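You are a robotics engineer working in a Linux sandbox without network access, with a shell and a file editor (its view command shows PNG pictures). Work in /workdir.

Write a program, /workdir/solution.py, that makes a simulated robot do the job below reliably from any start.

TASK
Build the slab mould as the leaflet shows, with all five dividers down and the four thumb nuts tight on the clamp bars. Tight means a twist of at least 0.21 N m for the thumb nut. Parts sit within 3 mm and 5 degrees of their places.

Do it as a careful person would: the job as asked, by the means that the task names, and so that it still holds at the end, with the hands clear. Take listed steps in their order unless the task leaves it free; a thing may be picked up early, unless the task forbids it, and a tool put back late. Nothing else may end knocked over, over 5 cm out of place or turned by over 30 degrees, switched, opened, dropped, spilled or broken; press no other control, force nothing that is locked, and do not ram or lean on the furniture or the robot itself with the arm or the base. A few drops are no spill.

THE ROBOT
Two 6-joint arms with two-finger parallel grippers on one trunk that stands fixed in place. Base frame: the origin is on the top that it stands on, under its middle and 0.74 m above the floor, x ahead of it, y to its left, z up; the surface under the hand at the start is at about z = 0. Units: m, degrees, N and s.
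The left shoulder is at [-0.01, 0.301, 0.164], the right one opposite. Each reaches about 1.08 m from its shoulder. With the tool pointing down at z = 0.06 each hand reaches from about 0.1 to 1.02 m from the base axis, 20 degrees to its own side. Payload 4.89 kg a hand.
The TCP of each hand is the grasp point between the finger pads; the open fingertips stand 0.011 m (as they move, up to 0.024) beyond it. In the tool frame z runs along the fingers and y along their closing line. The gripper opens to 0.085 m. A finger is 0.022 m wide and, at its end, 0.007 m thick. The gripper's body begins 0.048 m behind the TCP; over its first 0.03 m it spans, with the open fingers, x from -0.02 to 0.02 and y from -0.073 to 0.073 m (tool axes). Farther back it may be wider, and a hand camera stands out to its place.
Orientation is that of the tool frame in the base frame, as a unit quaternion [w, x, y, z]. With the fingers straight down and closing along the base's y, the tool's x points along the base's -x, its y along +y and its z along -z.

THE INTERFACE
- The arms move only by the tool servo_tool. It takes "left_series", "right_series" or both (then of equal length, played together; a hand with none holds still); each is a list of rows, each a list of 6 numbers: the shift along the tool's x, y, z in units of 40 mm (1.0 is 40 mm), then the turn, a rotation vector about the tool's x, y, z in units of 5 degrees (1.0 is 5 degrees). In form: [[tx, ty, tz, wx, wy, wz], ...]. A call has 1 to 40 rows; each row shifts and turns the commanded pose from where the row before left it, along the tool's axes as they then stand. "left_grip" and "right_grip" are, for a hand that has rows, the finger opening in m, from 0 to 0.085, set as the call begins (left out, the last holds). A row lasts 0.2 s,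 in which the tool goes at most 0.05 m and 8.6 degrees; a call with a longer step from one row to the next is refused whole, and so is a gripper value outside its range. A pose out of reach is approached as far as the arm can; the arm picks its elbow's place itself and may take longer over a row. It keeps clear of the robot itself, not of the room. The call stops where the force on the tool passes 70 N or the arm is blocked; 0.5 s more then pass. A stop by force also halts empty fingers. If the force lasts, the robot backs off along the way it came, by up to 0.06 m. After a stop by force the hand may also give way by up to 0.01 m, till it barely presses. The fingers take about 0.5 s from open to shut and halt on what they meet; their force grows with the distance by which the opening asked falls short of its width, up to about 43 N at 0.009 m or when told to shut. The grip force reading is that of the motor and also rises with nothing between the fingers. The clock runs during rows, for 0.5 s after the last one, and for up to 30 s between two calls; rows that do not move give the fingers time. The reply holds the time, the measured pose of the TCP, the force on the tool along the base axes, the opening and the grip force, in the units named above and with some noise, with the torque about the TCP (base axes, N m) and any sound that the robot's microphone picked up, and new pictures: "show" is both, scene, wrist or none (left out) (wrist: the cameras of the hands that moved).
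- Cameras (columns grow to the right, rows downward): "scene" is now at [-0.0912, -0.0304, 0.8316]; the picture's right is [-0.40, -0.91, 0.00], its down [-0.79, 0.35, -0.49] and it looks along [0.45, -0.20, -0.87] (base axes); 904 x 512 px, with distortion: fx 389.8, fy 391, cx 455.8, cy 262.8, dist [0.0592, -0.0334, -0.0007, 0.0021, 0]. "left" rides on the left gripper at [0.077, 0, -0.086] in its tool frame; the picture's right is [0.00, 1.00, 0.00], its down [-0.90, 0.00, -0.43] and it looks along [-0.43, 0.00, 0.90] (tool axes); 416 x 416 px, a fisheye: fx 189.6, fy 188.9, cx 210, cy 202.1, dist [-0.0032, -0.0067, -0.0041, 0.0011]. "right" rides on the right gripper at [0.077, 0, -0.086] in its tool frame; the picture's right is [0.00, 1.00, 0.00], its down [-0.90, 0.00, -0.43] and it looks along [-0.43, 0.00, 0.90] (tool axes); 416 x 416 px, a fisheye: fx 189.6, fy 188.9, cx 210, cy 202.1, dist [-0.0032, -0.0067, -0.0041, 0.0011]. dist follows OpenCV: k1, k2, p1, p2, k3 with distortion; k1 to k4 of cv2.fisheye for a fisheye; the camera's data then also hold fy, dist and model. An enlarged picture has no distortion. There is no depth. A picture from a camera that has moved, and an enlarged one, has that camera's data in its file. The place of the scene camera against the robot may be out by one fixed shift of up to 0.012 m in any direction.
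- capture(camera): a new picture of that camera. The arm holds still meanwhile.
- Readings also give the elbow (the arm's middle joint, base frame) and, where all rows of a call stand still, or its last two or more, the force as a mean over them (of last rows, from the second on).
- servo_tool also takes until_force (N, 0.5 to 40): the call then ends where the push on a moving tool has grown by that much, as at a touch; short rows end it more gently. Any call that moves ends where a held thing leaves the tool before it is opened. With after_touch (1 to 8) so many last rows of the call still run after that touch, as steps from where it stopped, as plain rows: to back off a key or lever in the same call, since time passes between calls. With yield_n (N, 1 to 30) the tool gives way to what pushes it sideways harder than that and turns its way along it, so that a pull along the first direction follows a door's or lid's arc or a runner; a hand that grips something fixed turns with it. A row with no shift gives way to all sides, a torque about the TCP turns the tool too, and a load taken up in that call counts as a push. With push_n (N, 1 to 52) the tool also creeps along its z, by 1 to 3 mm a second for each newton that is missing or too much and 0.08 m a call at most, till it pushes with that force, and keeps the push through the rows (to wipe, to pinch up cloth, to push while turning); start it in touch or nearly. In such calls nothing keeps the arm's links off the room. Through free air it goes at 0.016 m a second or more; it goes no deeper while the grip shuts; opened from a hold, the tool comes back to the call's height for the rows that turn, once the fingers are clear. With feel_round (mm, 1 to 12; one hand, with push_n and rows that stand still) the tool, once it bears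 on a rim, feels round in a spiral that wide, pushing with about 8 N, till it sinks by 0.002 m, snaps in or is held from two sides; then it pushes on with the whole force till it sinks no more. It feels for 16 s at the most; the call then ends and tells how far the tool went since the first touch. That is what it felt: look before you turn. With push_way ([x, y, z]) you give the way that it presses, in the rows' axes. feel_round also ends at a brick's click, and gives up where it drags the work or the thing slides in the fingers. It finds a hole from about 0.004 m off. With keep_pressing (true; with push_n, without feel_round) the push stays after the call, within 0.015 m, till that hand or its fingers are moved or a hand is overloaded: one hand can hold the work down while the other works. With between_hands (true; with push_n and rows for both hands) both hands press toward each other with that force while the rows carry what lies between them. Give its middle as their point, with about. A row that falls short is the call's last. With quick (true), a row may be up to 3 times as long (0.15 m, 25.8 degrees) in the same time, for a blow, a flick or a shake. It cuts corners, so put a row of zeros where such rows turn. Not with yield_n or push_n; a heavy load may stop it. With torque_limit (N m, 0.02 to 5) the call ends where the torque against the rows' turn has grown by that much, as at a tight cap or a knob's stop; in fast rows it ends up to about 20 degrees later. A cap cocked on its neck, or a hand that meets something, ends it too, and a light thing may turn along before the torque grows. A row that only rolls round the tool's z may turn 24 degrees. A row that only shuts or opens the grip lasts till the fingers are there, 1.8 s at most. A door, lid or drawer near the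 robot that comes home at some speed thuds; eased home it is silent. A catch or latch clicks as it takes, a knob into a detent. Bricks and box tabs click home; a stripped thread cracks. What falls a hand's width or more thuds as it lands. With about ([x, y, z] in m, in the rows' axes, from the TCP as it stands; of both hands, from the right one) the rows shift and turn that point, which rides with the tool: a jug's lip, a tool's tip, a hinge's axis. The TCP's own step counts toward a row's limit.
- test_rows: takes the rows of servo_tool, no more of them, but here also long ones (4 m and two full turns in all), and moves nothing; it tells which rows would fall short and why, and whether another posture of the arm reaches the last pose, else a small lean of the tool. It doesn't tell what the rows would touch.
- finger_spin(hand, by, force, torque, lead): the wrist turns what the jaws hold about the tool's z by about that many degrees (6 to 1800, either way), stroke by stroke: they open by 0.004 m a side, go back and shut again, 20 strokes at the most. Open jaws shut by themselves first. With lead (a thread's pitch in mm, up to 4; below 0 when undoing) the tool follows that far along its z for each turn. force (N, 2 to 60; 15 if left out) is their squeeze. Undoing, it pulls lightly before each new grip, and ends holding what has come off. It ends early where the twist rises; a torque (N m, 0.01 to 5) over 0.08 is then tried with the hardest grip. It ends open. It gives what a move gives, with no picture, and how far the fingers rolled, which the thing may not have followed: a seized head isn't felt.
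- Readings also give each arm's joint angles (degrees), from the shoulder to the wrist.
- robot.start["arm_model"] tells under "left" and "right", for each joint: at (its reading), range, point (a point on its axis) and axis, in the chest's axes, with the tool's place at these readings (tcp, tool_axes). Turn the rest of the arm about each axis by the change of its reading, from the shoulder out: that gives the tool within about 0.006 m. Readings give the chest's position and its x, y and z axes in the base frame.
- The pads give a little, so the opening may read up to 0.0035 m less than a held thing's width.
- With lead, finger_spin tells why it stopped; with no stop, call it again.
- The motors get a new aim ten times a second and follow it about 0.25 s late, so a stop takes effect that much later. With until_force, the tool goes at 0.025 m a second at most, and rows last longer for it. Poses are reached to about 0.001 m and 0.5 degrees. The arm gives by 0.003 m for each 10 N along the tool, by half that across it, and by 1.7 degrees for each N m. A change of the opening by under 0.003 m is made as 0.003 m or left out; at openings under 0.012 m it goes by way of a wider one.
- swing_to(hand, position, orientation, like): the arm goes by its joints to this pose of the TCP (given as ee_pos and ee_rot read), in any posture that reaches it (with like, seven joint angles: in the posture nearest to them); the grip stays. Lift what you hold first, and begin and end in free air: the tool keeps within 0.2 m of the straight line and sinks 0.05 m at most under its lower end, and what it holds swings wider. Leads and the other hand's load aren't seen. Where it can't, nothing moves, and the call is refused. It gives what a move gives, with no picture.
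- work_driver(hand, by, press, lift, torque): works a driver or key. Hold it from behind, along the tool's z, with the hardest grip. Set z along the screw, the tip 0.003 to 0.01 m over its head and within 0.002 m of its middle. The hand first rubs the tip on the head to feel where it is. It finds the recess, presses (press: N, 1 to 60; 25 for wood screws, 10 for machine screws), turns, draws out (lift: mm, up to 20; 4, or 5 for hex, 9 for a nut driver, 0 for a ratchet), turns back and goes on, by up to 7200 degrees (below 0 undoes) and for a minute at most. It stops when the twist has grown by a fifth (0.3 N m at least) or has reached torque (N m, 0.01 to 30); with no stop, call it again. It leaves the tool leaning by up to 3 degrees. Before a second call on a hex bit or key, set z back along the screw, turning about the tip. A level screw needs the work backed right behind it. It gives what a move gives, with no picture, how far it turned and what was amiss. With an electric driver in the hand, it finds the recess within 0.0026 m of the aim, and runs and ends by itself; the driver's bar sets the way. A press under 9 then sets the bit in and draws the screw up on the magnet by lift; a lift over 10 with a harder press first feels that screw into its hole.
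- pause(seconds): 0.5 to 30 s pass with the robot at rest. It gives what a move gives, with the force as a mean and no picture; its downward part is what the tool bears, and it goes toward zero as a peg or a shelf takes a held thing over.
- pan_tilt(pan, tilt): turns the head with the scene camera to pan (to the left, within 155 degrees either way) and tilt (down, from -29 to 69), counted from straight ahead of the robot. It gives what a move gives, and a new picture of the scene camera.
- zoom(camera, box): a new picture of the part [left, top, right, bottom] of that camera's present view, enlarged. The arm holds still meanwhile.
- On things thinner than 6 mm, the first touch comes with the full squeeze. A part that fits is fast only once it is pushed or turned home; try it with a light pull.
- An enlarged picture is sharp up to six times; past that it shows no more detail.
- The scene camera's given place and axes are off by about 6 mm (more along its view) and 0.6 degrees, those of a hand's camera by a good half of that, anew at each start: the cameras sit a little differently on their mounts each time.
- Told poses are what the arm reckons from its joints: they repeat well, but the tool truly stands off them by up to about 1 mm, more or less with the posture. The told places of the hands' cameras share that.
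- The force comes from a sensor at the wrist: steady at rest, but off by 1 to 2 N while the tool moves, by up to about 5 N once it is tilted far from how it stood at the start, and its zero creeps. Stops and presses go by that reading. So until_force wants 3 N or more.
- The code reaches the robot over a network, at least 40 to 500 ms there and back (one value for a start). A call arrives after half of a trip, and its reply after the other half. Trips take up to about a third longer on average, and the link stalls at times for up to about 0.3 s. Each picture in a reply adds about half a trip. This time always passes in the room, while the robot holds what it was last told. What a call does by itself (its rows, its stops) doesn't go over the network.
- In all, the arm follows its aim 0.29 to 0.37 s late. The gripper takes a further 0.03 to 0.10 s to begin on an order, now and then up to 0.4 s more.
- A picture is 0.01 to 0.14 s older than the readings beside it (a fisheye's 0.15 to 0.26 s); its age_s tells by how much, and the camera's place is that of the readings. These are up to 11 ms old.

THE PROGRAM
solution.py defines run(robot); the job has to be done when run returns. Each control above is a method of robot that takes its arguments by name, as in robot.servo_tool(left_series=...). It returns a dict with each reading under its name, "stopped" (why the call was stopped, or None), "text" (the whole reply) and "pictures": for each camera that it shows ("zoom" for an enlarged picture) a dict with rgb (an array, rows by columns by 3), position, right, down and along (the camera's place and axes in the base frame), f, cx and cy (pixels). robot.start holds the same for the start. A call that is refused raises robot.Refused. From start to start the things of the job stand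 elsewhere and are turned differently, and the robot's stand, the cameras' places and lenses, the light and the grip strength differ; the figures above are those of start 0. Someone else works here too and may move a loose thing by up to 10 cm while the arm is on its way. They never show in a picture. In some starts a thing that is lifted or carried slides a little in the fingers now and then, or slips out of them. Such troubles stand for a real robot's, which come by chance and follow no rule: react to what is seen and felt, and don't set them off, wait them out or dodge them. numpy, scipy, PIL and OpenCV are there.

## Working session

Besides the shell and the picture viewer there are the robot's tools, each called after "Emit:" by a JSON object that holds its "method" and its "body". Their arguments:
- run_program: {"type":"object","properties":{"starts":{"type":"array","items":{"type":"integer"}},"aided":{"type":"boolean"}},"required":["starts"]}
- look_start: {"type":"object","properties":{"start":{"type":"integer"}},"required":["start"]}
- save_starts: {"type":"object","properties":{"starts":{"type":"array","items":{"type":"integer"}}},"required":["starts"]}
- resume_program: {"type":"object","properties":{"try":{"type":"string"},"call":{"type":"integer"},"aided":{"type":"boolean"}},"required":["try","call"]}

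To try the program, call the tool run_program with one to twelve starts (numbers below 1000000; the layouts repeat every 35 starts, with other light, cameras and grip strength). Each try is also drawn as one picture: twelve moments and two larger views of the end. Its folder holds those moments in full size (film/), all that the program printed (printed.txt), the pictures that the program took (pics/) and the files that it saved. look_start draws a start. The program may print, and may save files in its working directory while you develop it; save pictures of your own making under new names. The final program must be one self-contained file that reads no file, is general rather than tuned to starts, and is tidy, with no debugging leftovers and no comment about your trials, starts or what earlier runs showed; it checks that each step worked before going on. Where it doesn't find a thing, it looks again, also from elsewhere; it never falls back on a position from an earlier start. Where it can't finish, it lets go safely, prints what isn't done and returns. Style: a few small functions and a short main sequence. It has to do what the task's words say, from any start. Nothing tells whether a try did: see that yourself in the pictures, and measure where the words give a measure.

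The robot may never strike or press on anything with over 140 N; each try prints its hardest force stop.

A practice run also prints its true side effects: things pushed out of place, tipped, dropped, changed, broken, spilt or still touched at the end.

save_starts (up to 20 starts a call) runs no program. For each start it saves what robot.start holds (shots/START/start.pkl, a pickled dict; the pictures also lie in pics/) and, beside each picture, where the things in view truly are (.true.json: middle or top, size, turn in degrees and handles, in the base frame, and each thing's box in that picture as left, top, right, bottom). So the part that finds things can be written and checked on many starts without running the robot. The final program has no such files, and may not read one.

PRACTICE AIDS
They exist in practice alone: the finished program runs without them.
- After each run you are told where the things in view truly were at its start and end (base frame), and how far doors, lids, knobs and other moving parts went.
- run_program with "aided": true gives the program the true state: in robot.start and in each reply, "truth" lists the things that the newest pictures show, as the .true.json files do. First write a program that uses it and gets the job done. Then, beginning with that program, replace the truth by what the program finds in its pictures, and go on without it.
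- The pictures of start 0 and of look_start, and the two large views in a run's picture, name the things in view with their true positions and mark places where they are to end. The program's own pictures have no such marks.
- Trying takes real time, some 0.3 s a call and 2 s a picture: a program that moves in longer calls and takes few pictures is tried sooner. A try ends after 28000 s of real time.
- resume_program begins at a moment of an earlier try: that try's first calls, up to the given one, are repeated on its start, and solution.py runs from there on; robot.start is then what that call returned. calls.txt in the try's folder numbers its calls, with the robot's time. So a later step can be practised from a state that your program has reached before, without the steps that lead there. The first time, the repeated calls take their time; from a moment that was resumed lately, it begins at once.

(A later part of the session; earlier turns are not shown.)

```bash
cd /workdir; cat src/45_look.py; sed -n 1,260p src/50_job.py
```

```text
# ---------------------------------------------------------------- looking round

def peek(bench, arm, goals):
    """A picture from the first of the poses that leaves the arm some room, as a list of one or none."""
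    for goal, cost in zip(goals, risk(bench, arm, goals, .085, arm.load, margin=.025)):
        with suppress(NoWay):
            if cost < .85:
                go(bench, arm, goal, grip=None if arm.held else .085)
                return [arm.look()]
    return []


def look_about(bench, T, height, count, radius=.075):
    """Pictures from all round a place, taken as they are asked for."""
    arms = sorted(bench.arms, key=lambda arm: abs(polar(arm, T)[0] - .42))
    for turn in (np.arange(count) / count + .38 * next(bench.rounds)) * 2 * np.pi:
        x, y = T[:2, 3] + radius * np.array([np.cos(turn), np.sin(turn)])
        for arm in arms:
            yaw = polar(arm, T)[1] - 20 * arm.linkage.sign
            views = peek(bench, arm, [pose(x, y, height + more, yaw + twist) @ pose(.06)
                                      for more in (0, .06, .14) for twist in (0, 60, -60, 120, -120)])
            if views:
                yield views[0]
                break


def find_base_and_room(bench, views):
    if not bench.base:
        bench.base = next((Part(BASE, T) for T in sightings(views, BASE)), None)
    if bench.base and len(bench.room) < 5:
        bench.room = find_room(views, bench.base.pose)
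    elif bench.base:
        bench.room[-1] = right_wall(views, bench.room[-1][0][1, 3] + .5)


def look_round(bench):
    """Pictures from high over the whole table, each round from slightly different places."""
    left, right = bench.arms
    shift, views = .15 * (next(bench.rounds) * .38 % 1), []
    for arm in bench.arms:
        views += peek(bench, arm, [pose(*arm.aim[:2, 3], HIGH)])
    for x, y in ((.32, 0), (.46, .15), (.32, .28), (.44, .42)):
        views += peek(bench, left, [pose(x + more, y - shift / 2, HIGH) for more in (0, .08)])
    for x, y in zip(itertools.cycle((.35, .47)), np.arange(shift - .12, -1.2, -.15)):
        find_base_and_room(bench, views)
        end = bench.room[-1][0][1, 3] + .62 if bench.room else -.42
        if y > end - .15 * (1 + bench.ready):
            views += peek(bench, right, [pose(x + more, max(y, end), HIGH) for more in (0, .08, -.08)])
    if not bench.base:
        raise Trouble("the base is not to be seen")
    return views


def calibrate(bench, arm):
    """Find how a hand's camera sits on its mount, from pictures of the base taken with the hand turned."""
    radius, bearing, *_ = polar(arm, bench.base.pose)
    views = []
    for twist, z, aside in ((-80, .2, .04), (0, .16, -.04), (80, .22, .02)):
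        yaw = bearing + twist - 10 * arm.linkage.sign
        views += peek(bench, arm, [around(arm, np.clip(radius, .32 + more, .8 - more), bearing + swing, z + more, yaw)
                                   @ pose(.04, aside) for swing in (0, 20, -20) for more in (0, .06, .12)])
    if len(views) < 2:
        return
    base = bench.base.pose
    looks = [(view, lambda x, camera=view.camera, edges=BASE.edges[view.sees(apply(base, BASE.edges[:, 2]), bench.boxes())]:
              apply(inv(camera @ pose(*x[:6])) @ base @ pose(x[6], x[7], 0, x[8]), edges)) for view in views]
    x, good = refine(looks, [.004] * 3 + [.4] * 3 + [.005, .005, 2], (12, 8, 5, 3, 2, 2))
    if good.mean() > .85:
        arm.mount, arm.calibrated = pose(*x[:6]), True
        bench.move_base(base @ pose(x[6], x[7], 0, x[8]))


def calibrate_hands(bench):
    """Calibrate the cameras that still need it; one of them may have to wait till its arm can get to the base."""
    for arm in bench.arms[::-1]:
        if not arm.calibrated:
            calibrate(bench, arm)
    if not any(arm.calibrated for arm in bench.arms):
        raise Trouble("the pictures of the base do not agree")


def find_mould(bench, view):
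    """Measure the mould in a picture or, failing that, from higher up all round it."""
    if not any(map(bench.track_mould, itertools.chain([view], look_about(bench, bench.base.pose, .28, 4)))):
        raise Trouble("the mould is not to be seen")


def survey(bench, kind):
    """Measure the built boards of a kind in enlarged pictures; they have play in their seats."""
    for view in look_about(bench, bench.base.pose, .21, 2, .02):
        if bench.track_mould(view):
            for part in bench.built(kind):
                T, share = fit([view.arm.zoom(view, apply(part.pose, (0, 0, kind.height)), 80)], kind.edges, part.pose,
                               dict(x=.002, y=.002, yaw=.5), bench.boxes(part), dict(x=.003, y=.002))
                if share > .7:
                    part.seat, part.pose = inv(bench.base.pose) @ T, T


# ---------------------------------------------------------------- taking and leaving parts

def approach(bench, grip, opening=None):
    hand = grip.part.pose @ grip.hand
    go(bench, grip.arm, hand @ pose(z=LOOK), [hand], opening, load=carried(grip.hold, part_balls(grip.part.kind)))


def inspect(bench, grip):
    """Look closely at a part from above its grip, and from higher up if it is not there."""
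    arm, part, hand = grip.arm, grip.part, grip.part.pose @ grip.hand
    approach(bench, grip, LOOK_OPENING)
    if not (bench.refresh(arm.look(), part)
            or any(bench.refresh(view, part) for view in peek(bench, arm, [hand @ pose(z=z) for z in (.22, .15)]))):
        bench.parts.remove(part)
        bench.mistakes.append(part.pose)
        raise Trouble(f"a {part.kind.name} is not where it was seen")


def straddle(bench, grip):
    """Bring the open fingers down on both sides of a part. Returns the picture from there."""
    arm, hand = grip.arm, grip.part.pose @ grip.hand
    if gap(arm.aim, hand @ pose(z=LOOK))[0] > .01 or gap(arm.aim, hand)[1] > 5:
        approach(bench, grip)
    travel(arm, [hand @ pose(z=.04)], grip=grip.opening, rest=1)
    scant = grip.part.kind.height < THIN or abs(grip.hand[2, 1]) > .15    # then the fingertips go down till they touch
    arm.move(hand @ pose(z=-.008 * scant), until_force=6)
    view = arm.look()
    if (view.hand - hand)[2, 3] > .003:
        bench.bumps += [(view.hand @ pose(0, s * (grip.opening / 2 + .004), -TIP - .005), np.full(3, .005)) for s in (-1, 1)]
        raise Trouble(f"the fingers met something beside a {grip.part.kind.name}")
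    return view


def pinch(grip):
    grip.arm.grip(0)
    if not grip.arm.feels(grip.part.kind):
        grip.arm.grip(max(grip.opening, grip.arm.opening + .007))
        raise Trouble(f"the fingers did not close on a {grip.part.kind.name}")
    return grip.arm.look()


def lift(arm):
    """Lift a part from between its neighbours, stopping if it snags."""
    travel(arm, [arm.aim @ pose(z=LOOK)], until_force=12)


def take(bench, grip, errand):
    """Grip a part, lift it clear and do the errand with it."""
    arm, part, before = grip.arm, grip.part, grip.part.pose
    view = straddle(bench, grip)
    if part not in bench.lost and not (bench.confirm(view, part, .003, .45 if part.kind.foot else .65)
                                       and gap(part.pose, before)[0] < .005):
        raise Trouble(f"a {part.kind.name} has moved")
    x, _, z = (inv(view.hand) @ part.pose)[:3, 3]
    view = pinch(grip)
    arm.held, arm.hold, arm.errand = part, frame(grip.hold[:3, :3], (x, grip.hold[1, 3], z)), errand
    if part.kind is NUT:
        arm.hold = inv(view.hand) @ held_nut(arm, view)[0]
    lift(arm)
    errand()


def let_go(arm, opening):
    """Open the fingers and draw back to where the hand can look."""
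    arm.grip(opening)
    arm.held = arm.errand = None
    travel(arm, [arm.aim @ pose(z=.045)])
    travel(arm, [arm.aim @ pose(z=LOOK - .045)], grip=LOOK_OPENING)


def height_over(arm, T):
    return (arm.pose @ arm.hold - T)[2, 3]


def sink(arm, T, force):
    """Lower the held part to a little under the height of a pose. Returns whether it was stopped."""
    stop = arm.move(raised(arm.aim, -height_over(arm, T) - .004), until_force=force)
    arm.look()
    if not arm.feels(arm.held.kind):
        raise Trouble(f"a {arm.held.kind.name} has left the fingers")
    return bool(stop)


# ---------------------------------------------------------------- making room

def touch_down(bench, arm, T):
    """Carry the held part to a place on the table and press it flat there."""
    go(bench, arm, over(T) @ inv(arm.hold), then=[T @ inv(arm.hold)])
    travel(arm, [raised(T, .05) @ inv(arm.hold)])
    sink(arm, raised(T, -.012), 8)


def set_down(bench, grip, T):
    """Stand the held part on the table."""
    touch_down(bench, grip.arm, T)
    bench.put(grip.part, T)
    if grip.part.kind.foot:    # a divider is steadied between nearly shut fingers till it has stopped rocking
        grip.arm.follow([grip.arm.aim] * 10, grip=grip.part.kind.width + .003)
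    let_go(grip.arm, grip.part.kind.width + .014)


def free_spots(bench, grip, keep_out=(), suits=lambda T: True):
    """Places on the table to which a grip can take its part, the roomy and near ones first."""
    part, yaws = grip.part, (yaw_of(grip.part.pose @ grip.hand @ grip.hold), *range(0, 360, 30))
    for room, step in ((.033, .05), (.016, .03)):
        spots = np.array([pose(x, y, 0, yaw) for x in np.arange(.15, .65, step) for y in np.arange(-.9, .39, step) for yaw in yaws])
        spots = spots[bench.overlap(carried(spots, part_balls(part.kind, room)), bench.boxes(part) + list(keep_out)) < 0]
        costs = site_costs(bench, grip.arm, part, spots @ inv(grip.hold))[0] if len(spots) else np.empty(0)
        order = np.argsort(costs + 2 * norm((spots - part.pose)[:, :2, 3], axis=1))
        spots = spots[order[costs[order] < 1]]
        spots = spots[np.sort(np.unique(spots[:, :2, 3], axis=0, return_index=True)[1])]
        yield from (T for T in itertools.islice(filter(suits, spots[:60]), 12) if carrying_cost(bench, grip, T) < 1.5)


def put_aside(bench, grip):
    """Stand the held part on the table where it can be gripped afresh."""
    def handy(T):
        return any(other.cost < 1.5 for other in easy_grips(bench, Part(grip.part.kind, T), bench.arms))
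    grip.arm.hold, grip.part.pose = grip.hold, grip.arm.aim @ pose(z=-LOOK) @ grip.hold
    T = next(free_spots(bench, grip._replace(hand=inv(grip.hold)), suits=handy), None)
    if T is None:
        raise NoWay(f"no room to put a {grip.part.kind.name} down")
    set_down(bench, grip, T)


def move_aside(bench, part, **wishes):
    """Take a loose part to a roomy place. Returns whether there was a way to."""
    def choice(arms):
        return next(((grip, T) for arm in arms for grip in easy_grips(bench, part, [arm])[:3]
                     for T in free_spots(bench, grip, **wishes)), (None, None))
    grip, T = choice(sorted(bench.arms, key=lambda arm: polar(arm, part.pose)[0]))
    if grip:
        inspect(bench, grip)
        grip, T = choice([grip.arm])
    if grip:
        take(bench, grip, lambda: set_down(bench, grip, T))
    return bool(grip)


def relay(bench, part):
    """Move a part to where one of the arms can take it on to its seat. Returns whether there was a way to."""
    def serves(T):
        before, part.pose = part.pose, T
        cost = best_plan(bench, [part], bench.open_slots(part.kind), bench.arms, upright=True).cost
        part.pose = before
        return cost < TOO_RISKY
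    return move_aside(bench, part, suits=serves)


def cramping(bench, bases):
    """For poses of the base: by how much the mould would be too near the robot for the arms to turn and reach."""
    points = carried(bases, np.c_[np.r_[STUDS, STUDS * [1, 0, 1]], np.zeros(8)])[..., :2]
    limits = [((0, 0), .12)] + [(arm.linkage.shoulder[:2] + offset, radius) for arm in bench.arms
                                for offset, radius in (((0, 0), .215), ((.165, -.035 * arm.linkage.sign), .074))]
    return sum(np.maximum(radius - norm(points - centre, axis=-1).min(-1), 0) for centre, radius in limits)


def slides(bench, movable):
    """Less cramped poses to which the mould can slide, the best first, as (way, movable parts that lie in it)."""
    base = bench.base.pose
    outline = np.c_[BASE.edges[::2, 2] * [1, 1, .5], np.full(len(BASE.edges[::2]), .012)]
    steps = np.array(list(itertools.product(np.arange(-.06, .25, .015), np.arange(-.1, .45, .02), range(-90, 91, 15))))
    goals = np.array([pose(x, y) @ base @ pose(yaw=yaw) for x, y, yaw in steps])
    gains = cramping(bench, base) - cramping(bench, goals)
    feet = np.array([POLE[0]] + [arm.linkage.column[-1] for arm in bench.arms])

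    def meets(poses, boxes):
        balls = carried([base, *poses], outline)
        depths = [box_overlap(balls, [box]) for box in boxes] + [bench.overlap(balls, []), ball_overlap(balls, feet)]
        return np.any([depth[1:] > max(0, depth[0] + MM) for depth in depths], 0)
    order = np.argsort(norm(steps * [1, 1, .002], axis=1) - 20 * gains)
    goals = goals[order[gains[order] >= min(.008, cramping(bench, base))]]
    for goal in goals[~meets(goals, bench.surroundings(*movable))]:
        way = between(base, goal, .015, 5)
        if not meets(way, bench.surroundings(*movable)).any():
            yield way, [part for part in movable if meets(way, [part.box]).any()]


def slide(bench, grip, goal):
    """Drag the mould by a side board to a pose."""
    arm, handle, before = grip.arm, grip.part.seat @ grip.hand, bench.base.pose
    way = [T @ handle for T in between(before, goal)]
    go(bench, arm, before @ handle @ pose(z=LOOK), then=[before @ handle, *way], grip=LOOK_OPENING)
    find_mould(bench, arm.look())
    if gap(before, bench.base.pose)[0] > .006:
        raise Trouble("the mould is not where it was")
    straddle(bench, grip)
    pinch(grip)
    handle = inv(bench.base.pose) @ arm.aim
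    arm.follow([T @ handle for T in between(bench.base.pose, goal, .008, 2)], until_force=35)
    moved = arm.pose @ inv(handle)
    bench.move_base(pose(*moved[:2, 3], 0, yaw_of(moved)))
    let_go(arm, grip.opening)
    find_mould(bench, arm.look())


def make_room(bench, urgent):
    """Slide a mould that stands too near the robot away from it; only if that ends the squeeze, unless it is
    urgent. Returns whether anything was moved."""
    base = bench.base.pose
    if cramping(bench, base) < (.001 if urgent else .008) or not bench.built(SIDE):
        return False
    handles = sorted((grip for part in bench.built(SIDE) for grip in easy_grips(bench, part, bench.arms)[:12]),
                     key=lambda grip: grip.cost)
    near = min(bench.arms, key=lambda arm: polar(arm, base)[0])

    def can_drag(grip, T):
        bench.move_base(T)
        cost = site_costs(bench, grip.arm, grip.part, [grip.part.pose @ grip.hand])[0][0]
        bench.move_base(base)
        return cost < 1.5 and (grip.arm is near or cramping(bench, T) < cramping(bench, base) + .01)
    for movable in [bench.loose(NUT)] + bool(urgent) * [[part for part in bench.loose() if not part.kind.foot]]:
        for way, blocking in itertools.islice(slides(bench, movable), 30):
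            if not urgent and cramping(bench, way[-1]) > .004:
                break
            grip = next((grip for grip in handles if all(can_drag(grip, T) for T in way[::-3])), None)
            if grip and not blocking:
                slide(bench, grip, way[-1])
                return True
            if grip and move_aside(bench, blocking[0], keep_out=[BASE.box(T) for T in way]):
                return True
    return False


# ---------------------------------------------------------------- building parts in

def stripe_end(view, start, end, flanked):
    """The point between start and end at which a divider's upper edge fades, and how sharply it does."""
    points = np.linspace(start, end, 300)
    aside = np.outer([-3.8, -1.3, -1, 0, 1, 1.3, 3.8], view.hand[:3, 1] * MM)
    colour = cv2.remap(view.image, np.float32(view.project(points[:, None] + aside)), None, cv2.INTER_LINEAR,
                       borderMode=cv2.BORDER_REPLICATE)
    colour = cv2.blur(colour, (1, 7))
    middle = colour[:, 1:6].mean(1)
    contrast = norm(flanked * colour[:, ::6] - middle[:, None], axis=2).min(1)
    drop = np.minimum(contrast[:-8] - contrast[8:], norm(middle[:-8] - middle[8:], axis=1)) / (contrast[:-8] + 40)
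    return points[drop.argmax() + 4], drop.max()


def held_divider(arm, view):
    """A held divider's pose: its height from where it passes between the pads, the rest from its near end."""
    kind = arm.held.kind
    T, share = fit([view], kind.edges, view.hand @ arm.hold, dict(y=.0005, yaw=.1), reaches=(2, 2))
    end = np.array([-np.sign(arm.hold[0, 0]) * kind.length / 2, 0, kind.height])
    a, b = apply(inv(view.hand) @ T, [end, end * [0, 0, 1]])
    pad, up = apply(view.hand, a + (b - a) * (-PAD - a[0]) / (b - a)[0]), view.hand[:3, 2]
    found, _ = stripe_end(arm.zoom(view, pad), pad - .015 * up, pad + .004 * up, False)
    if (found - pad) @ up < -.002:
        T = pose(*found - pad) @ T
    corner, out = apply(T, end - [0, 0, .002]), T[:3, 0] * np.sign(end[0])
    if view.sees([corner])[0]:
        found, sharpness = stripe_end(arm.zoom(view, corner), corner - .014 * out, corner + .014 * out, True)
        T = pose(*(found - corner) * (sharpness > .2)) @ T
    return T, max(share, .6)


def held_nut(arm, view):
    return fit([view], NUT.edges, view.hand @ arm.hold, dict(x=.005, y=.001), search=dict(x=.008))
```

```bash
cd /workdir; sed -n 261,470p src/50_job.py; cat src/55_recover.py
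```

```text
def held_solid(arm, view):
    """A held board's or bar's pose; its height and lean are changed only where it has clearly slid."""
    kind, T = arm.held.kind, view.hand @ arm.hold
    across = np.ptp(kind.edges[..., 0], axis=1) < .1 * MM
    edges = np.repeat(kind.edges, 1 + 2 * across * (kind is END), 0)
    spread = dict(x=.001, y=.0005, yaw=.3)
    best, share = fit([view], edges, T, spread, reaches=(3, 2, 2))
    for free, gain in ((dict(x=.0004, z=.002), .07), (dict(x=.003, z=.002, pitch=3), .15)):
        if share < 1 - gain:
            S, better = max((fit([view], edges, raised(T, -z * MM), {**spread, **free}, reaches=(4, 3, 2, 2))
                             for z in range(0, 15, 3)), key=lambda f: f[1] - 2 * gap(f[0], T)[0])
            if better > share + gain:
                best, share = S, better
    return best, share


def measure_hold(arm, view):
    kind = arm.held.kind
    T, share = (held_nut if kind is NUT else held_divider if kind.foot else held_solid)(arm, view)
    if share < .45 or (gap(T, view.hand @ arm.hold)[0] > .0015 if kind is NUT else share < .6):
        raise Trouble(f"the {kind.name} is not in the fingers as it was")
    arm.held.pose, arm.hold = T, inv(view.hand) @ T


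def target(bench, kind, seat):
    """A seat's pose, shifted as the boards that are to guide the part's ends are shifted."""
    T, guides = bench.base.pose @ seat, bench.built(GUIDES.get(kind, BASE))
    if not guides:
        return T
    ends = []
    for end in (seat @ pose(-kind.length / 2), seat @ pose(kind.length / 2)):
        guide = min(guides, key=lambda part: gap(part.seat, end)[0])
        ends.append((inv(T) @ guide.pose @ inv(SEATS[guide.kind][guide.slot]) @ end)[:2, 3])
    return T @ pose(*np.mean(ends, 0), yaw=np.degrees((ends[1] - ends[0])[1] / kind.length))


def nudge(arm, hand, goal):
    """The step, out of those that the motors can make, that brings the held part's ends nearest to their goal."""
    head = pose(*hand[:3, 3], arm.readings["head pan, tilt"][0])
    need = inv(head) @ goal @ inv(hand @ arm.hold) @ head
    steps = np.r_[need[:3, 3] / MM, 2 * Rotation.from_matrix(need[:3, :3]).as_euler("ZYX", degrees=True)]
    ends = [(s * arm.held.kind.length / 2, 0, 0) for s in (-1, 1)]
    near = [np.zeros(6)] + [np.round(steps) + (x, y, 0, yaw, 0, 0) for x, y, yaw in itertools.product((-1, 0, 1), repeat=3)]
    moves = [head @ pose(*step[:3] * MM, *step[3:] / 2) @ inv(head) for step in near]
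    misses = [norm((apply(move @ hand @ arm.hold, ends) - apply(goal, ends)) * [1, 1, .2], axis=1).max() for move in moves]
    return None if misses[0] < max(.6 * MM, min(misses) + .25 * MM) and abs(steps[4:]).max() < 1 else moves[np.argmin(misses[1:]) + 1]


def line_up(bench, arm, seat, height):
    """Look from beside the seat, then bring the held part's underside to a height right over it."""
    above = raised(seat, STUD_TOP + .016 - seat[2, 3])
    places = sorted((above @ pose(y=y) for y in (-.04, .04)), key=lambda T: norm(T[:2, 3])) + [above]
    hands = bench.base.pose @ places @ inv(arm.hold)
    costs = np.maximum(risk(bench, arm, hands, arm.opening, arm.load, arm.held, others=arm.other.body()), 1)
    travel(arm, [hands[np.argmin(costs + [0, .1, 1])]])
    view = arm.look()
    measure_hold(arm, view)
    beside = inv(bench.base.pose) @ arm.aim
    find_mould(bench, view)
    if gap(bench.base.pose @ beside, arm.aim)[0] > .01:
        go(bench, arm, bench.base.pose @ over(seat) @ inv(arm.hold))
        view = arm.look()
    goal = raised(target(bench, arm.held.kind, seat), height - seat[2, 3])
    for _ in range(3):
        move = nudge(arm, view.hand, goal)
        if move is None:
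            return
        travel(arm, [move @ arm.aim])
        view = arm.look()


def wiggle(arm, along, across, depth=.004, free_end=0, drift=0.):
    """Circle the held part while pressing it lightly down, so that it finds its way in. If one end (-1 or 1) is
    free already, the part swings about that end and drifts toward it."""
    part, length = arm.aim @ arm.hold @ pose(drift * free_end), arm.held.kind.length
    loop = [(along * np.cos(8 * s), across * np.sin(8 * s), depth * (s / 2 + 1 / 8)) for s in np.linspace(0, 1, 24)]
    arm.follow([part @ pose(x, y * (1 - abs(free_end) / 2), -z, -free_end * np.degrees(y / length)) @ inv(arm.hold)
                for x, y, z in loop + [(0, 0, depth * s / 8) for s in (5, 6, 8, 8, 8, 8)]])


def bearing(arm):
    """The upward force on the held part, and the torque about its underside that lifts its -x end."""
    part, sensor, force = arm.aim @ arm.hold, .125 * arm.aim[:3, 2], arm.reading("mean force")
    at_sensor = arm.reading("moment") - np.cross(sensor, arm.reading("wrist_force"))
    return np.array([force[2], (at_sensor + np.cross(sensor + (arm.aim - part)[:3, 3], force)) @ part[:3, 1]])


def feel_in(arm, entry, grooved):
    """Lower the held part some way past the height of its entry, searching by feel where it comes to rest on that."""
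    unloaded, radii = bearing(arm), [.0015, .003, .005]
    for level, least in ((pose(z=entry), 1.2), (pose(z=entry - .008), 2.2)):
        stopped = height_over(arm, level) > -.003 and sink(arm, level, 6)
        while stopped or (bearing(arm) - unloaded)[0] > least:
            if not radii:
                raise Trouble(f"a {arm.held.kind.name} does not find its way in")
            radius, tipping = radii.pop(0), (bearing(arm) - unloaded)[1]
            along, across, drift = (MM, radius + .5 * MM, .5 * radius + .5 * MM) if grooved else (radius, radius, 0)
            wiggle(arm, along, across, .004 if stopped else .0025, np.sign(tipping) * (abs(tipping) > .12), drift)
            stopped = arm.follow([arm.aim] * 2)


def lower_in(bench, arm, seat):
    """Lower the held part into its grooves or over its studs, till it goes no further."""
    kind = arm.held.kind
    entry = RIM if kind in GUIDES else STUD_TOP
    line_up(bench, arm, seat, entry + .005)
    feel_in(arm, entry, kind in GUIDES)
    for force, slack in ((7, .0035), (12, .0035), (18, .012)):
        sink(arm, seat, force)
        if height_over(arm, seat) < slack:
            return
        wiggle(arm, .0015, .0015)
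    raise Trouble(f"a {kind.name} does not go down")


def start_nut(bench, arm, seat):
    """Set the held nut on the tip of its stud."""
    top = pose(z=STUD_TOP)
    line_up(bench, arm, seat, STUD_TOP + .005)
    sink(arm, raised(top, -.005), 4)
    for search in ({}, dict(feel_round=3)):
        arm.follow([arm.aim] * 5, push_n=8, **search)
        if height_over(arm, top) < -.004:
            return
    raise Trouble("a thumb nut does not find its stud")


def spin_tight(arm):
    """Spin the nut between the fingers down. Returns whether it took the full twist."""
    for _ in range(9):
        arm.readings.update(arm.robot.finger_spin(hand=arm.side, by=1800, lead=LEAD, torque=TWIST))
        arm.aim = arm.pose
        if arm.readings["stopped"]:
            return "rose to the torque" in arm.readings["stopped"]
    return False


def press_home(arm, part):
    """Press on a built part with shut fingers, from a little above it. Returns how much too high it stands."""
    def excess():
        tips = apply(arm.pose, [(x, y, .0013 - TIP) for x in (-.011, .011) for y in (-.007, .007)])
        return tips[:, 2].min() - part.pose[2, 3] - part.kind.height
    travel(arm, [arm.aim @ pose(y=.0035)], grip=0, rest=2)
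    for force in (8, 20):
        arm.move(raised(arm.aim, -excess() - .006), until_force=force)
        arm.follow([arm.aim])
        found = excess()
        if found < .002:
            break
    return found


def take_back(bench, plan, hand):
    """Grip a part that has stuck too high in the mould where it was let go, to stand it on the table again."""
    arm = plan.grip.arm
    travel(arm, [raised(hand, .05)], grip=plan.opening, rest=2)
    travel(arm, [hand], until_force=6)
    pinch(plan.grip)
    arm.held, arm.errand = plan.grip.part, lambda: put_aside(bench, plan.grip)


def secure(bench, plan, hand):
    """Tighten a part if it is a nut, then feel whether it is down."""
    arm, part = plan.grip.arm, plan.grip.part
    if gap(arm.aim, hand)[0] > .01:
        go(bench, arm, hand @ pose(z=LOOK), then=[hand], grip=plan.opening)
    if part.kind is NUT:
        travel(arm, [raised(hand, .003)], until_force=8)
    tight = part.kind is not NUT or spin_tight(arm)
    travel(arm, [raised(arm.aim if part.kind is NUT else hand, .035)])
    excess = press_home(arm, part)
    if not (tight and abs(excess) < .0025):
        if tight or excess < -.0025 or bench.setbacks > 1:
            arm.errand = None
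            bench.lose(part)
            if excess > 0 and part.kind is not NUT:
                take_back(bench, plan, hand)
        raise Trouble(f"a {part.kind.name} does not sit as it should")
    arm.errand = None
    travel(arm, [raised(arm.aim, .01), raised(arm.aim, .01) @ pose(z=LOOK - .03)], grip=LOOK_OPENING)
    bench.track_mould(arm.look())


def build_in(bench, plan):
    """Take the held part to its seat and see that it sits there."""
    arm, part = plan.grip.arm, plan.grip.part
    seat = SEATS[part.kind][plan.slot] @ pose(yaw=plan.turn)
    hands = [bench.base.pose @ seat @ pose(yaw=turn) @ inv(arm.hold) for turn in ((0, -50, -100, -150) if part.kind is NUT else (0,))]
    go(bench, arm, bench.base.pose @ over(seat) @ inv(arm.hold), then=hands)
    arm.errand = lambda: put_aside(bench, plan.grip)
    bench.tries[part.kind, plan.slot].append(arm.aim)
    (start_nut if part.kind is NUT else lower_in)(bench, arm, seat)
    part.slot, part.seat, part.pose = plan.slot, seat, bench.base.pose @ seat
    arm.grip(plan.opening)
    hand = arm.aim
    arm.held, arm.errand = None, lambda: secure(bench, plan, hand)
    arm.errand()


# ---------------------------------------------------------------- picking up what has fallen

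def look_again(bench, kind):
    """Look over the whole table for standing parts. If none of a kind shows, one must have fallen."""
    bench.take_stock(look_round(bench))
    if not bench.loose(kind):
        bench.lost.append(Part(kind, bench.base.pose))


def likeliest(found, near, least):
    """The poses that are trusted enough, those near the place of the fall first."""
    return [T for trust, T in sorted(found, key=lambda f: min(gap(f[1], near)[0] / 2, .1) - f[0]) if trust > least]


def seek_nut(bench, views, near):
    """The pose of a nut that is not accounted for, from a close look at each likely place in the pictures."""
    known = [part.pose for part in bench.parts if part.kind is NUT]
    lumps = likeliest(dark_lumps(views, bench.boxes()), near, .25)
    for lump in itertools.islice((T for T in lumps if all(gap(T, K)[0] > .028 for K in known)), 4):
        pictures = [p for view in look_about(bench, lump, .16, 3) for p in (view, view.arm.zoom(view, lump[:3, 3], 70))]
        close, zooms = pictures[::2], pictures[1::2]
        for T in likeliest([f for f in dark_lumps(close, bench.boxes()) if gap(f[1], lump)[0] < .035], lump, .2)[:1]:
            for S in likeliest(nut_poses(close, zooms, T[:3, 3], bench.boxes()), lump, .55):
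                return S
        known.append(lump)
    return None


def seek_board(bench, views, part, least=.64):
    """Likely poses of a lost board, bar or divider, the best first. A divider may have dropped back into the rack."""
    kind, near = part.kind.standing, part.pose
    boxes = [box for box in bench.boxes() if box is not bench.rack.get(part)]
    for T in filter(lambda T: bench.vacant(kind, T), standing_boards(views, kind, bench.room, boxes)):
        if not kind.foot and gap(T, near)[0] < .3:
            return [T]
        if part in bench.rack and (abs((inv(bench.rack[part][0]) @ T)[:2, 3]) < [.05, .012]).all():
            T, share = fit(views, kind.edges, T, dict(ANY_WAY, roll=.1), boxes)
            if share > .8:
                return [T]
    return [T for T in likeliest(find_lying(views, kind, boxes), near, least)
            if gap(T, near)[0] < .65 and np.median(bench.from_clutter(apply(T, part_balls(kind)[:, :3]))) > 1.5 * VOXEL]


def seek(bench, part):
    """The pose of a lost part, looked for round the place of its fall and then on the whole table."""
    def close_to(place):
        views = list(look_about(bench, place, .24, 5))
        for view in views[:2]:
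            bench.review(view)
        return views

    def places():
        yield part.pose
        yield from distinct(seek_board(bench, look_round(bench), part, .4), lambda T: T[None, :3, 3], .08, 3)
    if part.kind.standing is NUT:
        T = seek_nut(bench, close_to(part.pose), part.pose)
        return seek_nut(bench, look_round(bench), part.pose) if T is None else T
    for place in places():
        found = seek_board(bench, close_to(place), part)
        if found and norm((found[0] - place)[:2, 3]) > .12:
            found = seek_board(bench, close_to(found[0]), part)
        if found:
            return found[0]
    return None


def hand_over(bench, giver):
    """Let the other hand take a lying part by its top, each hand leaning half way. Returns the new grip."""
    taker, part, kind = giver.other, giver.held, giver.held.kind.righted
    hold, opening = giver.hold @ part.kind.step, kind.width + .024
    along = inv(hold)[0, 3]
    hands = [pose(along + x) @ hand for x in (-.062, .062) for _, hand in holds(kind)[:2] if abs(along + x) < kind.length / 2 - .015]
    meetings = [pose(x, y, z, yaw) @ pose(roll=45 * taker.linkage.sign) @ pose(yaw=flip) for x, y, z, yaw, flip
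                in itertools.product((.33, .43), (0, .1, -.1), (.22, .32), (0, 25, -25), (0, 180))]

    def cost(T, hand):
        others = giver.linkage.balls([T @ inv(hold)], giver.opening + .014)[0][0]
        return (risk(bench, giver, [T @ inv(hold), T @ inv(hold) @ pose(z=LOOK)], giver.opening, giver.load, margin=.05).max()
                + risk(bench, taker, [T @ hand, T @ hand @ pose(z=LOOK)], opening, margin=.05, others=others).max()
                + 5 * abs(hand[0, 3]) + T[2, 3])
    T, hand = sorted(itertools.product(meetings, hands), key=lambda choice: cost(*choice))[3 * bench.setbacks]
    go(bench, giver, T @ inv(hold))
    T = giver.look().hand @ hold
    grip = Grip(0, taker, part, hand, opening, inv(hand))
    go(bench, taker, T @ hand @ pose(z=LOOK), grip=opening, alone=False)
    try:
        travel(taker, [T @ hand], until_force=6)
        pinch(grip._replace(part=Part(kind, T)))
    except Trouble:
        taker.move(T @ hand @ pose(z=LOOK))
        raise
    part.kind, taker.held, taker.hold, taker.errand = kind, part, grip.hold, lambda: put_aside(bench, grip)
    let_go(giver, giver.opening + .014)
    return grip


def stand_up(bench, grip):
    """Stand a part that was picked up as it lay on the table, a quarter turn nearer to upright if it needs that."""
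    kind = grip.part.kind
    if kind in TIPPING and grip.hold[2, 0] > .5:
        grip.part.kind, grip = kind.righted, grip._replace(hold=grip.hold @ kind.step)
    elif kind in LYING.values():
        grip = hand_over(bench, grip.arm)
    grip.arm.errand = lambda: put_aside(bench, grip)
    grip.arm.errand()


def drag_clear(bench, part):
    """Draw a part that leaves no room for the fingers away from its neighbours, by pressing on it."""
    start, choices = part.pose, []
    touches = np.array([start @ pose(x * part.kind.length, 0, part.kind.height, yaw, lean) @ pose(-.007 * np.sign(lean), 0, TIP)
                        for lean in (0, -20, 20) for x in (0, .15, -.15) for yaw in range(0, 360, 45)])
    for yaw, length in itertools.product(range(0, 360, 45), (.025, .06, .12)):
        shift = pose(*pose(yaw=yaw_of(start) + yaw)[:2, 0] * length)
        part.pose = shift @ start
        depths = box_overlap(carried([start, *between(start, part.pose, .01)], part_balls(part.kind, 0)), bench.boxes())
        if depths.max() < max(depths[0], 0) + .003 and part.pose[0, 3] > min(start[0, 3] - .01, .1):
            for grip in easy_grips(bench, part, bench.arms)[:1]:
                costs = np.maximum(*(risk(bench, grip.arm, hands, 0, part=part) for hands in (touches, shift @ touches)))
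                costs += 10 * (1 - touches[:, 2, 2])
                choices.append((grip.cost + costs.min() + 10 * length, grip.arm, touches[costs.argmin()], shift))
    part.pose = start
    cost, arm, touch, shift = min(choices, key=lambda choice: choice[0], default=(np.inf,) * 4)
    if cost > 3 * TOO_RISKY:
        raise NoWay(f"no grip on a fallen {part.kind.name}")
    go(bench, arm, touch @ pose(z=LOOK), then=[touch, shift @ touch], grip=0)
    arm.move(touch @ pose(z=-.012), until_force=5)
    arm.move(arm.aim @ pose(z=-.002))
    arm.move(shift @ arm.aim, until_force=15)
    part.pose = shift @ start
    travel(arm, [arm.aim @ pose(z=LOOK)])


def fetchable(bench, grip):
    """Whether a hand can get to a grip and away again with the part."""
    arm, part = grip.arm, grip.part
    middle = around(arm, .45, 45 * arm.linkage.sign, HIGH, 25 * arm.linkage.sign)
    load = carried(grip.hold, part_balls(part.kind))
    return route(bench, arm, middle, part.pose @ grip.hand @ pose(z=LOOK), grip.opening, load)[0] < TOO_RISKY


def free_up(bench, part):
    """Make room for the fingers round a part, by moving a loose neighbour or else the part itself."""
    halo = carried([part.pose], part_balls(part.kind, .02 + .01 * bench.setbacks))
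    T, half = part.box
    for other in sorted(bench.loose(), key=lambda other: -box_overlap(halo, [other.box])[0]):
        if box_overlap(halo, [other.box])[0] > 0 and move_aside(bench, other, keep_out=[(T, half + .04)]):
            return
    drag_clear(bench, part)


def recover(bench, part):
    """Find a lost part and bring it a step nearer to standing on the table."""
    bench.found = None
    T = seek(bench, part)
    if T is None:
        bench.lost.remove(part)
        raise Trouble(f"a fallen {part.kind.name} is not to be seen")
    part.kind, part.pose = kind, T = resting(part.kind.standing, T)
    choice = easy_grips(bench, part, bench.arms)[bench.setbacks // 2 * 2:]
    grip = next((grip for grip in choice[:20] if fetchable(bench, grip)), None)
    if choice and kind is kind.standing and tilt_of(T) < 5 and T[2, 3] < kind.foot + .004:
        bench.lost.remove(part)
        bench.parts.append(part)
        bench.put(part, pose(*T[:2, 3], kind.foot * (T[2, 3] > .003), yaw_of(T)))
    elif grip:
        take(bench, grip, lambda: stand_up(bench, grip))
    else:
        bench.found = part
        free_up(bench, part)
```

```bash
cd /workdir; cat src/60_main.py; cat dev/hook.py
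```

```text
# ---------------------------------------------------------------- the job

MOST_STEPS, MOST_SETBACKS = 90, 10


def get_ready(bench):
    """Find the base and the walls, calibrate the hand cameras and find the parts."""
    views = look_round(bench)
    bench.move_base(next(iter(sightings(views, BASE)), bench.base.pose))
    calibrate_hands(bench)
    bench.room = find_room(views, bench.base.pose)
    bench.take_stock(views)
    bench.ready = True


def add_part(bench, kind):
    """Build in the next part of a kind, or first make the room that this needs."""
    calibrate_hands(bench)
    plan = best_plan(bench, bench.loose(kind), bench.open_slots(kind), bench.arms)
    part, awkward = plan.grip.part, plan.cost > TOO_RISKY
    if make_room(bench, awkward) or awkward and relay(bench, part):
        return
    if kind is LONG:    # a held long divider hides one of the boards that guide it
        survey(bench, END)
    if plan.grip.cost < 2 * TOO_RISKY:
        inspect(bench, plan.grip)
        plan = best_plan(bench, [part], [plan.slot], [plan.grip.arm])
    elif not easy_grips(bench, part, bench.arms):
        bench.mistakes.append(part.pose)
        bench.lose(part)
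    if plan.cost > 2 * TOO_RISKY:
        raise NoWay(f"no grip on a {kind.name}")
    take(bench, plan.grip, lambda: build_in(bench, plan))


def next_step(bench):
    """What is to be done next, as a function, or None when the mould is built."""
    errands = [arm.errand for arm in bench.arms if arm.errand]
    kind = next((kind for kind in ORDER if bench.open_slots(kind)), None)
    if errands or not kind:
        return errands[0] if errands else None
    if not bench.ready:
        return lambda: get_ready(bench)
    if bench.lost and (bench.setbacks < 4 or not bench.loose(kind)):
        return lambda: recover(bench, max(bench.lost, key=lambda part: part.kind.standing is kind))
    return lambda: (add_part if bench.loose(kind) else look_again)(bench, kind)


def back_off(bench):
    """After trouble: lift the hands clear, and note a part that has left the fingers or has to be let go."""
    for arm in bench.arms:
        lowest = height_over(arm, pose()) if arm.held else arm.pose[2, 3] - TIP
        clear = raised(arm.aim, CRUISE - lowest)
        snagged = lowest < CRUISE - .01 and arm.move(clear, until_force=15)
        if arm.held and (snagged or not arm.feels(arm.held.kind)):
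            arm.held.pose = arm.pose @ arm.hold
            bench.lose(arm.held)
            arm.grip(arm.held.kind.width + .01)
            arm.held = arm.errand = None
            if snagged:
                arm.move(clear, until_force=15)


def clear_hands(bench):
    """Put down what a hand still holds, and take both hands up and away from the work."""
    for arm in bench.arms:
        if arm.held:
            with suppress(Trouble):
                put_aside(bench, Grip(0, arm, arm.held, inv(arm.hold), 0, arm.hold))
        if arm.held:
            with suppress(Trouble):
                go(bench, arm, around(arm, .4, *polar(arm, arm.aim)[1:]))
            arm.move(raised(arm.aim, -height_over(arm, pose())), until_force=5)
            arm.grip(arm.opening + .01)
            arm.held = None
            arm.move(arm.aim @ pose(z=LOOK), until_force=15)
        with suppress(Trouble):
            go(bench, arm, raised(arm.aim, max(0, .28 - arm.aim[2, 3])))


def report(bench):
    missing = [f"{len(bench.open_slots(kind))} x {kind.name}" for kind in ORDER if bench.open_slots(kind)]
    if missing:
        print("Not done. Still to be built in:", ", ".join(missing))
    elif any(arm.errand for arm in bench.arms):
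        print("Not done. The last thumb nut is not known to be tight.")
    else:
        print("Done. All boards, dividers and bars are down, and the four thumb nuts are tight.")


def run(robot):
    bench = Bench(robot)
    for step in itertools.islice(iter(lambda: next_step(bench), None), MOST_STEPS):
        try:
            step()
            bench.setbacks = 0
        except (Trouble, robot.Refused, ValueError) as trouble:    # the last: a picture with too little to fit
            bench.setbacks += 1
            back_off(bench)
            if bench.setbacks == MOST_SETBACKS:
                print("Giving up:", trouble)
                break
    clear_hands(bench)
    report(bench)


# ======== dev wrapper
import sys as _sys, pickle as _pk, time as _time, traceback as _tb, os as _os
_G=globals()
_CFG=__CFG__
class _Rec:
    def __init__(s,robot):
        s._r=robot; s.start=robot.start; s.Refused=robot.Refused; s.n=_CFG.get('call',0); s.last=robot.start
        s._f=open('rec.pkl','wb'); s._dump(('start',{'call':s.n},robot.start))
    def _dump(s,e):
        r=e[2]
        if isinstance(r,dict) and r.get('pictures'):
            r=dict(r); r['pictures']={k:dict(p,rgb=cv2.imencode('.png',p['rgb'],[cv2.IMWRITE_PNG_COMPRESSION,1])[1]) for k,p in r['pictures'].items()}
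        _pk.dump((e[0],e[1],r),s._f); s._f.flush()
    def __getattr__(s,name):
        if name.startswith('__'): raise AttributeError(name)
        def call(**k):
            s.n+=1
            if s.n>_CFG.get('call',0)+_CFG.get('most',1100) or _os.path.exists('/workdir/dev/STOP'): print('GUARD');raise _Done
            if (name in('capture','zoom') or 'show' in k) and _B: _save('v%d'%s.n)
            try: r=getattr(s._r,name)(**k)
            except s._r.Refused as e:
                s._dump((name,k,str(e))); print('   #',s.n,name,'REFUSED',e); raise
            s._dump((name,k,r)); _show(s.n,name,k,r); s.last=r
            return r
        return call
def _e6(T): return '[%.1f %.1f %.1f | %.1f %.1f %.1f]'%(*T[:3,3]*1e3,*Rotation.from_matrix(T[:3,:3]).as_euler('ZYX',degrees=True))
def _show(n,name,k,r):
    x={a:b for a,b in r.items() if not a.startswith(('left_','right_','left joints','right joints','chest','head','stops so far','stopped in')) and a not in('text','stopped','time_s','truth','pictures')}
    if name in('capture','zoom','test_rows','pan_tilt'): print('   #',n,name,x or ''); return
    for side in ('left','right'):
        if side+'_series' in k or k.get('hand')==side:
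            o=' '.join('%s=%s'%(a.replace(side+'_',''),round(b,4) if isinstance(b,float) else b) for a,b in k.items() if 'series' not in a and a not in('hand',)).replace('show=wrist','LOOK')
            w,a,b,c=r[side+'_ee_rot'];T=frame(Rotation.from_quat([a,b,c,w]).as_matrix(),r[side+'_ee_pos'])@TOOL
            print('   #',n,'t%.0f'%r['time_s'],side[0].upper(),len(k.get(side+'_series',[])),o,_e6(T),'F',*r.get(side+'_mean force',r[side+'_wrist_force']),'M',*r[side+'_moment'],'w%.1f'%(r[side+'_gripper_width']*1e3),('STOP '+r['stopped'].split('): ')[-1].split(';')[0][:70].replace('the force on the tool changed by as much as was asked','touch')) if r['stopped'] else '',('EXTRA '+str(x)) if x else '')
Bench.found=None;_B=[];_CK=[None];_none=None
class _P(_pk.Pickler):
    def persistent_id(s,o):
        if isinstance(o,_Rec): return 'robot'
        if type(o).__name__=='function' and '<' in o.__qualname__: return '_none'
        if isinstance(o,Kind): return ([k for k,v in _G.items() if v is o]+['LYING[%s]'%k for k,v in _G.items() if v is o.standing])[0]
        if isinstance(o,type) and _G.get(o.__name__) is o: return o.__name__
        if isinstance(o,np.ndarray) and o.size>1e5 and not (s.full and o.shape==GRID_SHAPE): return 'big'
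def _save(tag):
    import io
    f=io.BytesIO();p=_P(f);p.full=tag[0]=='c';p.dump(_B[0])
    if _CK[0] is None:_CK[0]=open('ck.pkl','wb')
    _pk.dump((tag,__import__('zlib').compress(f.getvalue(),1)),_CK[0]);_CK[0].flush()
def _load(run,tag,robot=None):
    import io,glob,zlib
    f=open(glob.glob(f'/workdir/runs/{run}*/ck.pkl')[0],'rb')
    while True:
        t,d=_pk.load(f)
        if t==tag: break
    u=_pk.Unpickler(io.BytesIO(zlib.decompress(d)));u.persistent_load=lambda n:robot if n=='robot' else np.ones(GRID_SHAPE) if n=='big' else eval(n,_G)
    return u.load()
def _fmt(a):
    if isinstance(a,Kind): return a.name
    if isinstance(a,Part): return a.kind.name+_e6(a.pose)
    if isinstance(a,Arm): return a.side
    if isinstance(a,Plan): return 'plan %.1f slot%d turn%d %s'%(a.cost,a.slot,a.turn,_fmt(a.grip))
    if isinstance(a,Grip): return 'grip %.1f %s %s hand%s o%.0f'%(a.cost,a.arm.side,_fmt(a.part),_e6(a.hand),a.opening*1e3)
    if isinstance(a,np.ndarray) and a.shape==(4,4): return _e6(a)
    if isinstance(a,(float,np.floating)): return '%.3f'%a
    if isinstance(a,(int,str,bool,np.bool_)): return str(a)
    return ''
def _trace(owner,name,before=None,after=None):
    if not (name in owner if isinstance(owner,dict) else hasattr(owner,name)): return
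    f=owner[name] if isinstance(owner,dict) else getattr(owner,name)
    def g(*a,**k):
        if before: before(*a)
        r=f(*a,**k)
        if after: after(r,*a)
        return r
    owner.__setitem__(name,g) if isinstance(owner,dict) else setattr(owner,name,g)
def _say(name): return lambda *a:print('>',name,*[s for s in map(_fmt,a) if s])
class _Done(BaseException): pass
def _step(b):
    kind=next((k for k in ORDER if b.open_slots(k)),BASE)
    n=b.arms[0].robot.n;print('=====',kind.name,'call',n,'t',b.readings['time_s'],'cpu %.0f'%_time.process_time());_save('c%d'%n)
    if _CFG.get('stop')==kind.name or _CFG.get('stop')=='lost' and not b.lost and not any(a.errand for a in b.arms): raise _Done
def _stock(r,b,*a):
    print('  room',*[_e6(T) for T,_ in b.room]);print('  base',_e6(b.base.pose),'clutter',(b.clutter==0).sum())
    for k in ORDER: print('  stock',k.name,*[_e6(p.pose) for p in b.loose(k)])
def _install():
    for n in 'inspect take build_in calibrate look_round set_down slide move_aside back_off put_aside wiggle recover hand_over drag_clear survey'.split(): _trace(_G,n,_say(n))
    _trace(_G,'next_step',_step);_trace(Bench,'take_stock',None,_stock)
    _trace(_G,'calibrate',None,lambda r,b,a:print('  mount',_e6(a.mount),_e6(b.base.pose)))
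    _trace(_G,'fit',None,lambda r,*a:_G.__setitem__('_share',r[1]))
    _trace(_G,'locate',None,lambda r,*a:_G.__setitem__('_share',r[1]))
    _trace(_G,'measure_hold',None,lambda r,a,*v:print('      hold',_e6(a.hold),'%.2f'%_share))
    _trace(_G,'nudge',lambda a,h,g:print('      err',_e6(inv(g)@h@a.hold)))
    _trace(Bench,'confirm',None,lambda r,b,v,p,*a:print('      confirm',_fmt(p),'%.2f'%_share))
    _trace(Bench,'measure_mould',None,lambda r,b,*a:print('      mould %.2f'%r,_e6(b.base.pose),*['%s%d(%.1f %.1f %.1f)'%(p.kind.name[0],p.slot,*(inv(SEATS[p.kind][p.slot])@p.seat)[:2,3]*1e3,wrap(yaw_of(inv(SEATS[p.kind][p.slot])@p.seat),180)) for p in b.built() if p.kind in(SIDE,END,LONG)]))
    _trace(_G,'press_home',None,lambda r,*a:print('excess %.1f'%(r*1e3)));_trace(_G,'spin_tight',None,lambda r,*a:print('tight',r))
    _trace(_G,'resting',None,lambda r,*a:print('      found',r[0].name,(r[0].size*1e3).round(),r[0] is NUT_ON_HEAD,_e6(r[1])))
    _lk=likeliest
    def lk(found,near,least):
        found=list(found);print('      cands',*['%.2f%s t%.0f'%(s,(T[:3,3]*1e3).round(),tilt_of(T)) for s,T in sorted(found,key=lambda f:-f[0])[:5]]);return _lk(found,near,least)
    _G['likeliest']=lk
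    _trace(Trouble,'__init__',lambda s,*a:print('!! TROUBLE',*a))
    def true(kind,near):
        T=_B[0].readings.get('truth') or [];T=T['things'] if isinstance(T,dict) else T
        t=min([t for t in T if t['name']==kind.name],key=lambda t:norm(t['centre']-near[:3,3]),default=None)
        return t and '%s yaw %d tilt %d'%(np.round(np.array(t['centre'])*1e3),t['yaw'],t['tilt'])
    _G['_true']=true
    _trace(_G,'resting',None,lambda r,k,T:print('      TRUE',true(k,T)))
    if 'chaos' in _CFG:
        rng=[];lf=lift;mv=Arm.move
        def dice(p):
            if not rng: rng.append(np.random.default_rng([_CFG.get('seed',0),int(abs(_B[0].base.pose[1,3])*1e6)]))
            return rng[0].random()<p
        def fall(a,way):
            print('CHAOS',a.held.kind.name);a.follow(way,grip=a.opening+.004);a.grip(0)
            if not a.feels(a.held.kind): raise Trouble('chaos: left the tool')
        def lift2(a):
            if a.held not in _B[0].lost and a.held.kind.name in _CFG.get('kinds',a.held.kind.name) and dice(_CFG['chaos']):
                end=a.aim@pose(z=LOOK);travel(a,[a.aim@pose(z=rng[0].uniform(.035,.085))],until_force=12);fall(a,[a.aim]);travel(a,[end])
            else: lf(a)
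        _G['lift']=lift2
    if 'code' in _CFG: exec(open('/workdir/dev/'+_CFG['code']).read(),_G)
_run=run
def run(robot):
    out=_sys.stdout; _sys.stdout=open('o.txt','w',buffering=1)
    np.set_printoptions(precision=2,suppress=True,linewidth=200)
    R=_Rec(robot);_install();init=Bench.__init__
    def make(b,robot):
        if 'call' in _CFG:
            b.__dict__.update(_load(_CFG['run'],_CFG.get('tag','c')+str(_CFG['call']),R).__dict__);_G['get_ready']=lambda b:None
            if 'clutter' in _CFG: b.clutter=_load(_CFG['run'],'c%d'%_CFG['clutter']).clutter
            for a in b.arms: a.__dict__.setdefault('errand',None);a.__dict__.setdefault('calibrated',True)
            b.__dict__.setdefault('lost',[]);b.__dict__.setdefault('tries',defaultdict(list));b.__dict__.setdefault('setbacks',0);b.ready=True;b.found=None
        else: init(b,robot)
        _B.append(b)
    Bench.__init__=make
    try: _run(R)
    except _Done: pass
    except Exception: print(_tb.format_exc()); print(_tb.format_exc()[-300:],file=out)
    print('END t',_B[0].readings['time_s'],'cpu %.0f'%_time.process_time())
    _sys.stdout=out
```

Emit:
{"method": "resume_program", "body": {"try": "041_start96", "call": 617}}

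```text
start 96: the program ran to its end; ended at 2173 s after 96 calls; force stops 0; side effects: none; picture: runs/043_start96/film.png
truly, at the start (base frame, m): slab mould base middle [0.259, -0.466, 0.046], turned -92.0 degrees; side board middle [0.115, -0.257, 0.025], turned -178.0 degrees; end board middle [0.15, -0.145, 0.025], turned -13.0 degrees; clamp bar middle [0.276, -0.858, 0.006], turned -6.0 degrees; side board middle [0.396, -0.182, 0.025], turned -174.0 degrees; end board middle [0.379, -0.069, 0.025], turned -159.0 degrees; clamp bar middle [0.297, -0.927, 0.006], turned -7.0 degrees; long divider middle [0.29, -0.659, 0.028], turned 0.0 degrees; long divider middle [0.29, -0.692, 0.028], turned 0.0 degrees; cross divider middle [0.29, -0.725, 0.028], turned 0.0 degrees; cross divider middle [0.29, -0.758, 0.028], turned 0.0 degrees; cross divider middle [0.289, -0.791, 0.028], turned 0.0 degrees; thumb nut middle [0.176, -0.088, 0.009], turned 94.0 degrees; thumb nut middle [0.303, -0.275, 0.009], turned 65.0 degrees; thumb nut middle [0.585, -0.806, 0.009], turned 78.0 degrees; thumb nut middle [0.448, -0.823, 0.009], turned 119.0 degrees
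truly, at the end (base frame, m): slab mould base middle [0.279, -0.227, 0.046], turned -49.0 degrees; side board middle [0.206, -0.292, 0.041], turned -49.0 degrees; end board middle [0.358, -0.322, 0.041], turned 41.0 degrees; clamp bar middle [0.199, -0.135, 0.072], turned 41.0 degrees; side board middle [0.354, -0.164, 0.041], turned 131.0 degrees; end board middle [0.198, -0.136, 0.041], turned -139.0 degrees; clamp bar middle [0.359, -0.319, 0.072], turned 41.0 degrees; long divider middle [0.257, -0.248, 0.038], turned 131.0 degrees; long divider middle [0.301, -0.211, 0.038], turned -49.0 degrees; cross divider middle [0.317, -0.274, 0.038], turned 41.0 degrees; cross divider middle [0.279, -0.229, 0.038], turned 41.0 degrees; cross divider middle [0.24, -0.185, 0.038], turned 41.0 degrees; thumb nut middle [0.124, -0.199, 0.086], turned 118.0 degrees; thumb nut middle [0.274, -0.07, 0.086], turned 25.0 degrees; thumb nut middle [0.434, -0.256, 0.086], turned 106.0 degrees; thumb nut middle [0.284, -0.385, 0.086], turned 167.0 degrees
```

```bash
cd /workdir; grep LOOSEN runs/043_start96/o.txt
```

```text
LOOSEN 0.0:-0.09 0.0:0.02 0.2:-0.14 0.5:-0.16 1.2:-0.24 1.6:-0.12 1.8:-0.16 2.7:-0.22 3.0:-0.19 3.6:-0.23 5.5:-0.19 7.8:-0.11 9.5:-0.15 11.6:-0.15 13.5:-0.07 15.7:-0.10
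LOOSEN -0.4:-0.11 -0.4:-0.11 -0.0:-0.31 0.5:-0.32 0.8:-0.09 1.4:-0.24 2.0:-0.27 2.6:-0.26 2.8:-0.09 3.3:-0.25 5.5:-0.27 7.5:-0.21 9.6:-0.24 11.4:-0.20 13.8:-0.11 15.7:-0.16
LOOSEN 0.0:0.02 0.0:-0.01 0.2:-0.08 0.4:-0.13 1.1:-0.14 1.5:-0.13 1.9:-0.14 2.7:-0.13 3.0:-0.13 3.7:-0.12 5.6:-0.17 7.5:-0.15 9.9:-0.14 11.8:-0.06 13.6:-0.10 15.7:-0.09
LOOSEN -0.0:-0.08 -0.0:-0.09 0.1:-0.24 0.5:-0.13 0.8:-0.25 1.5:-0.32 2.1:-0.29 2.5:-0.26 3.0:-0.30 3.6:-0.31 5.2:-0.27 7.5:-0.27 9.5:-0.31 11.6:-0.27 13.6:-0.25 15.5:-0.22
```

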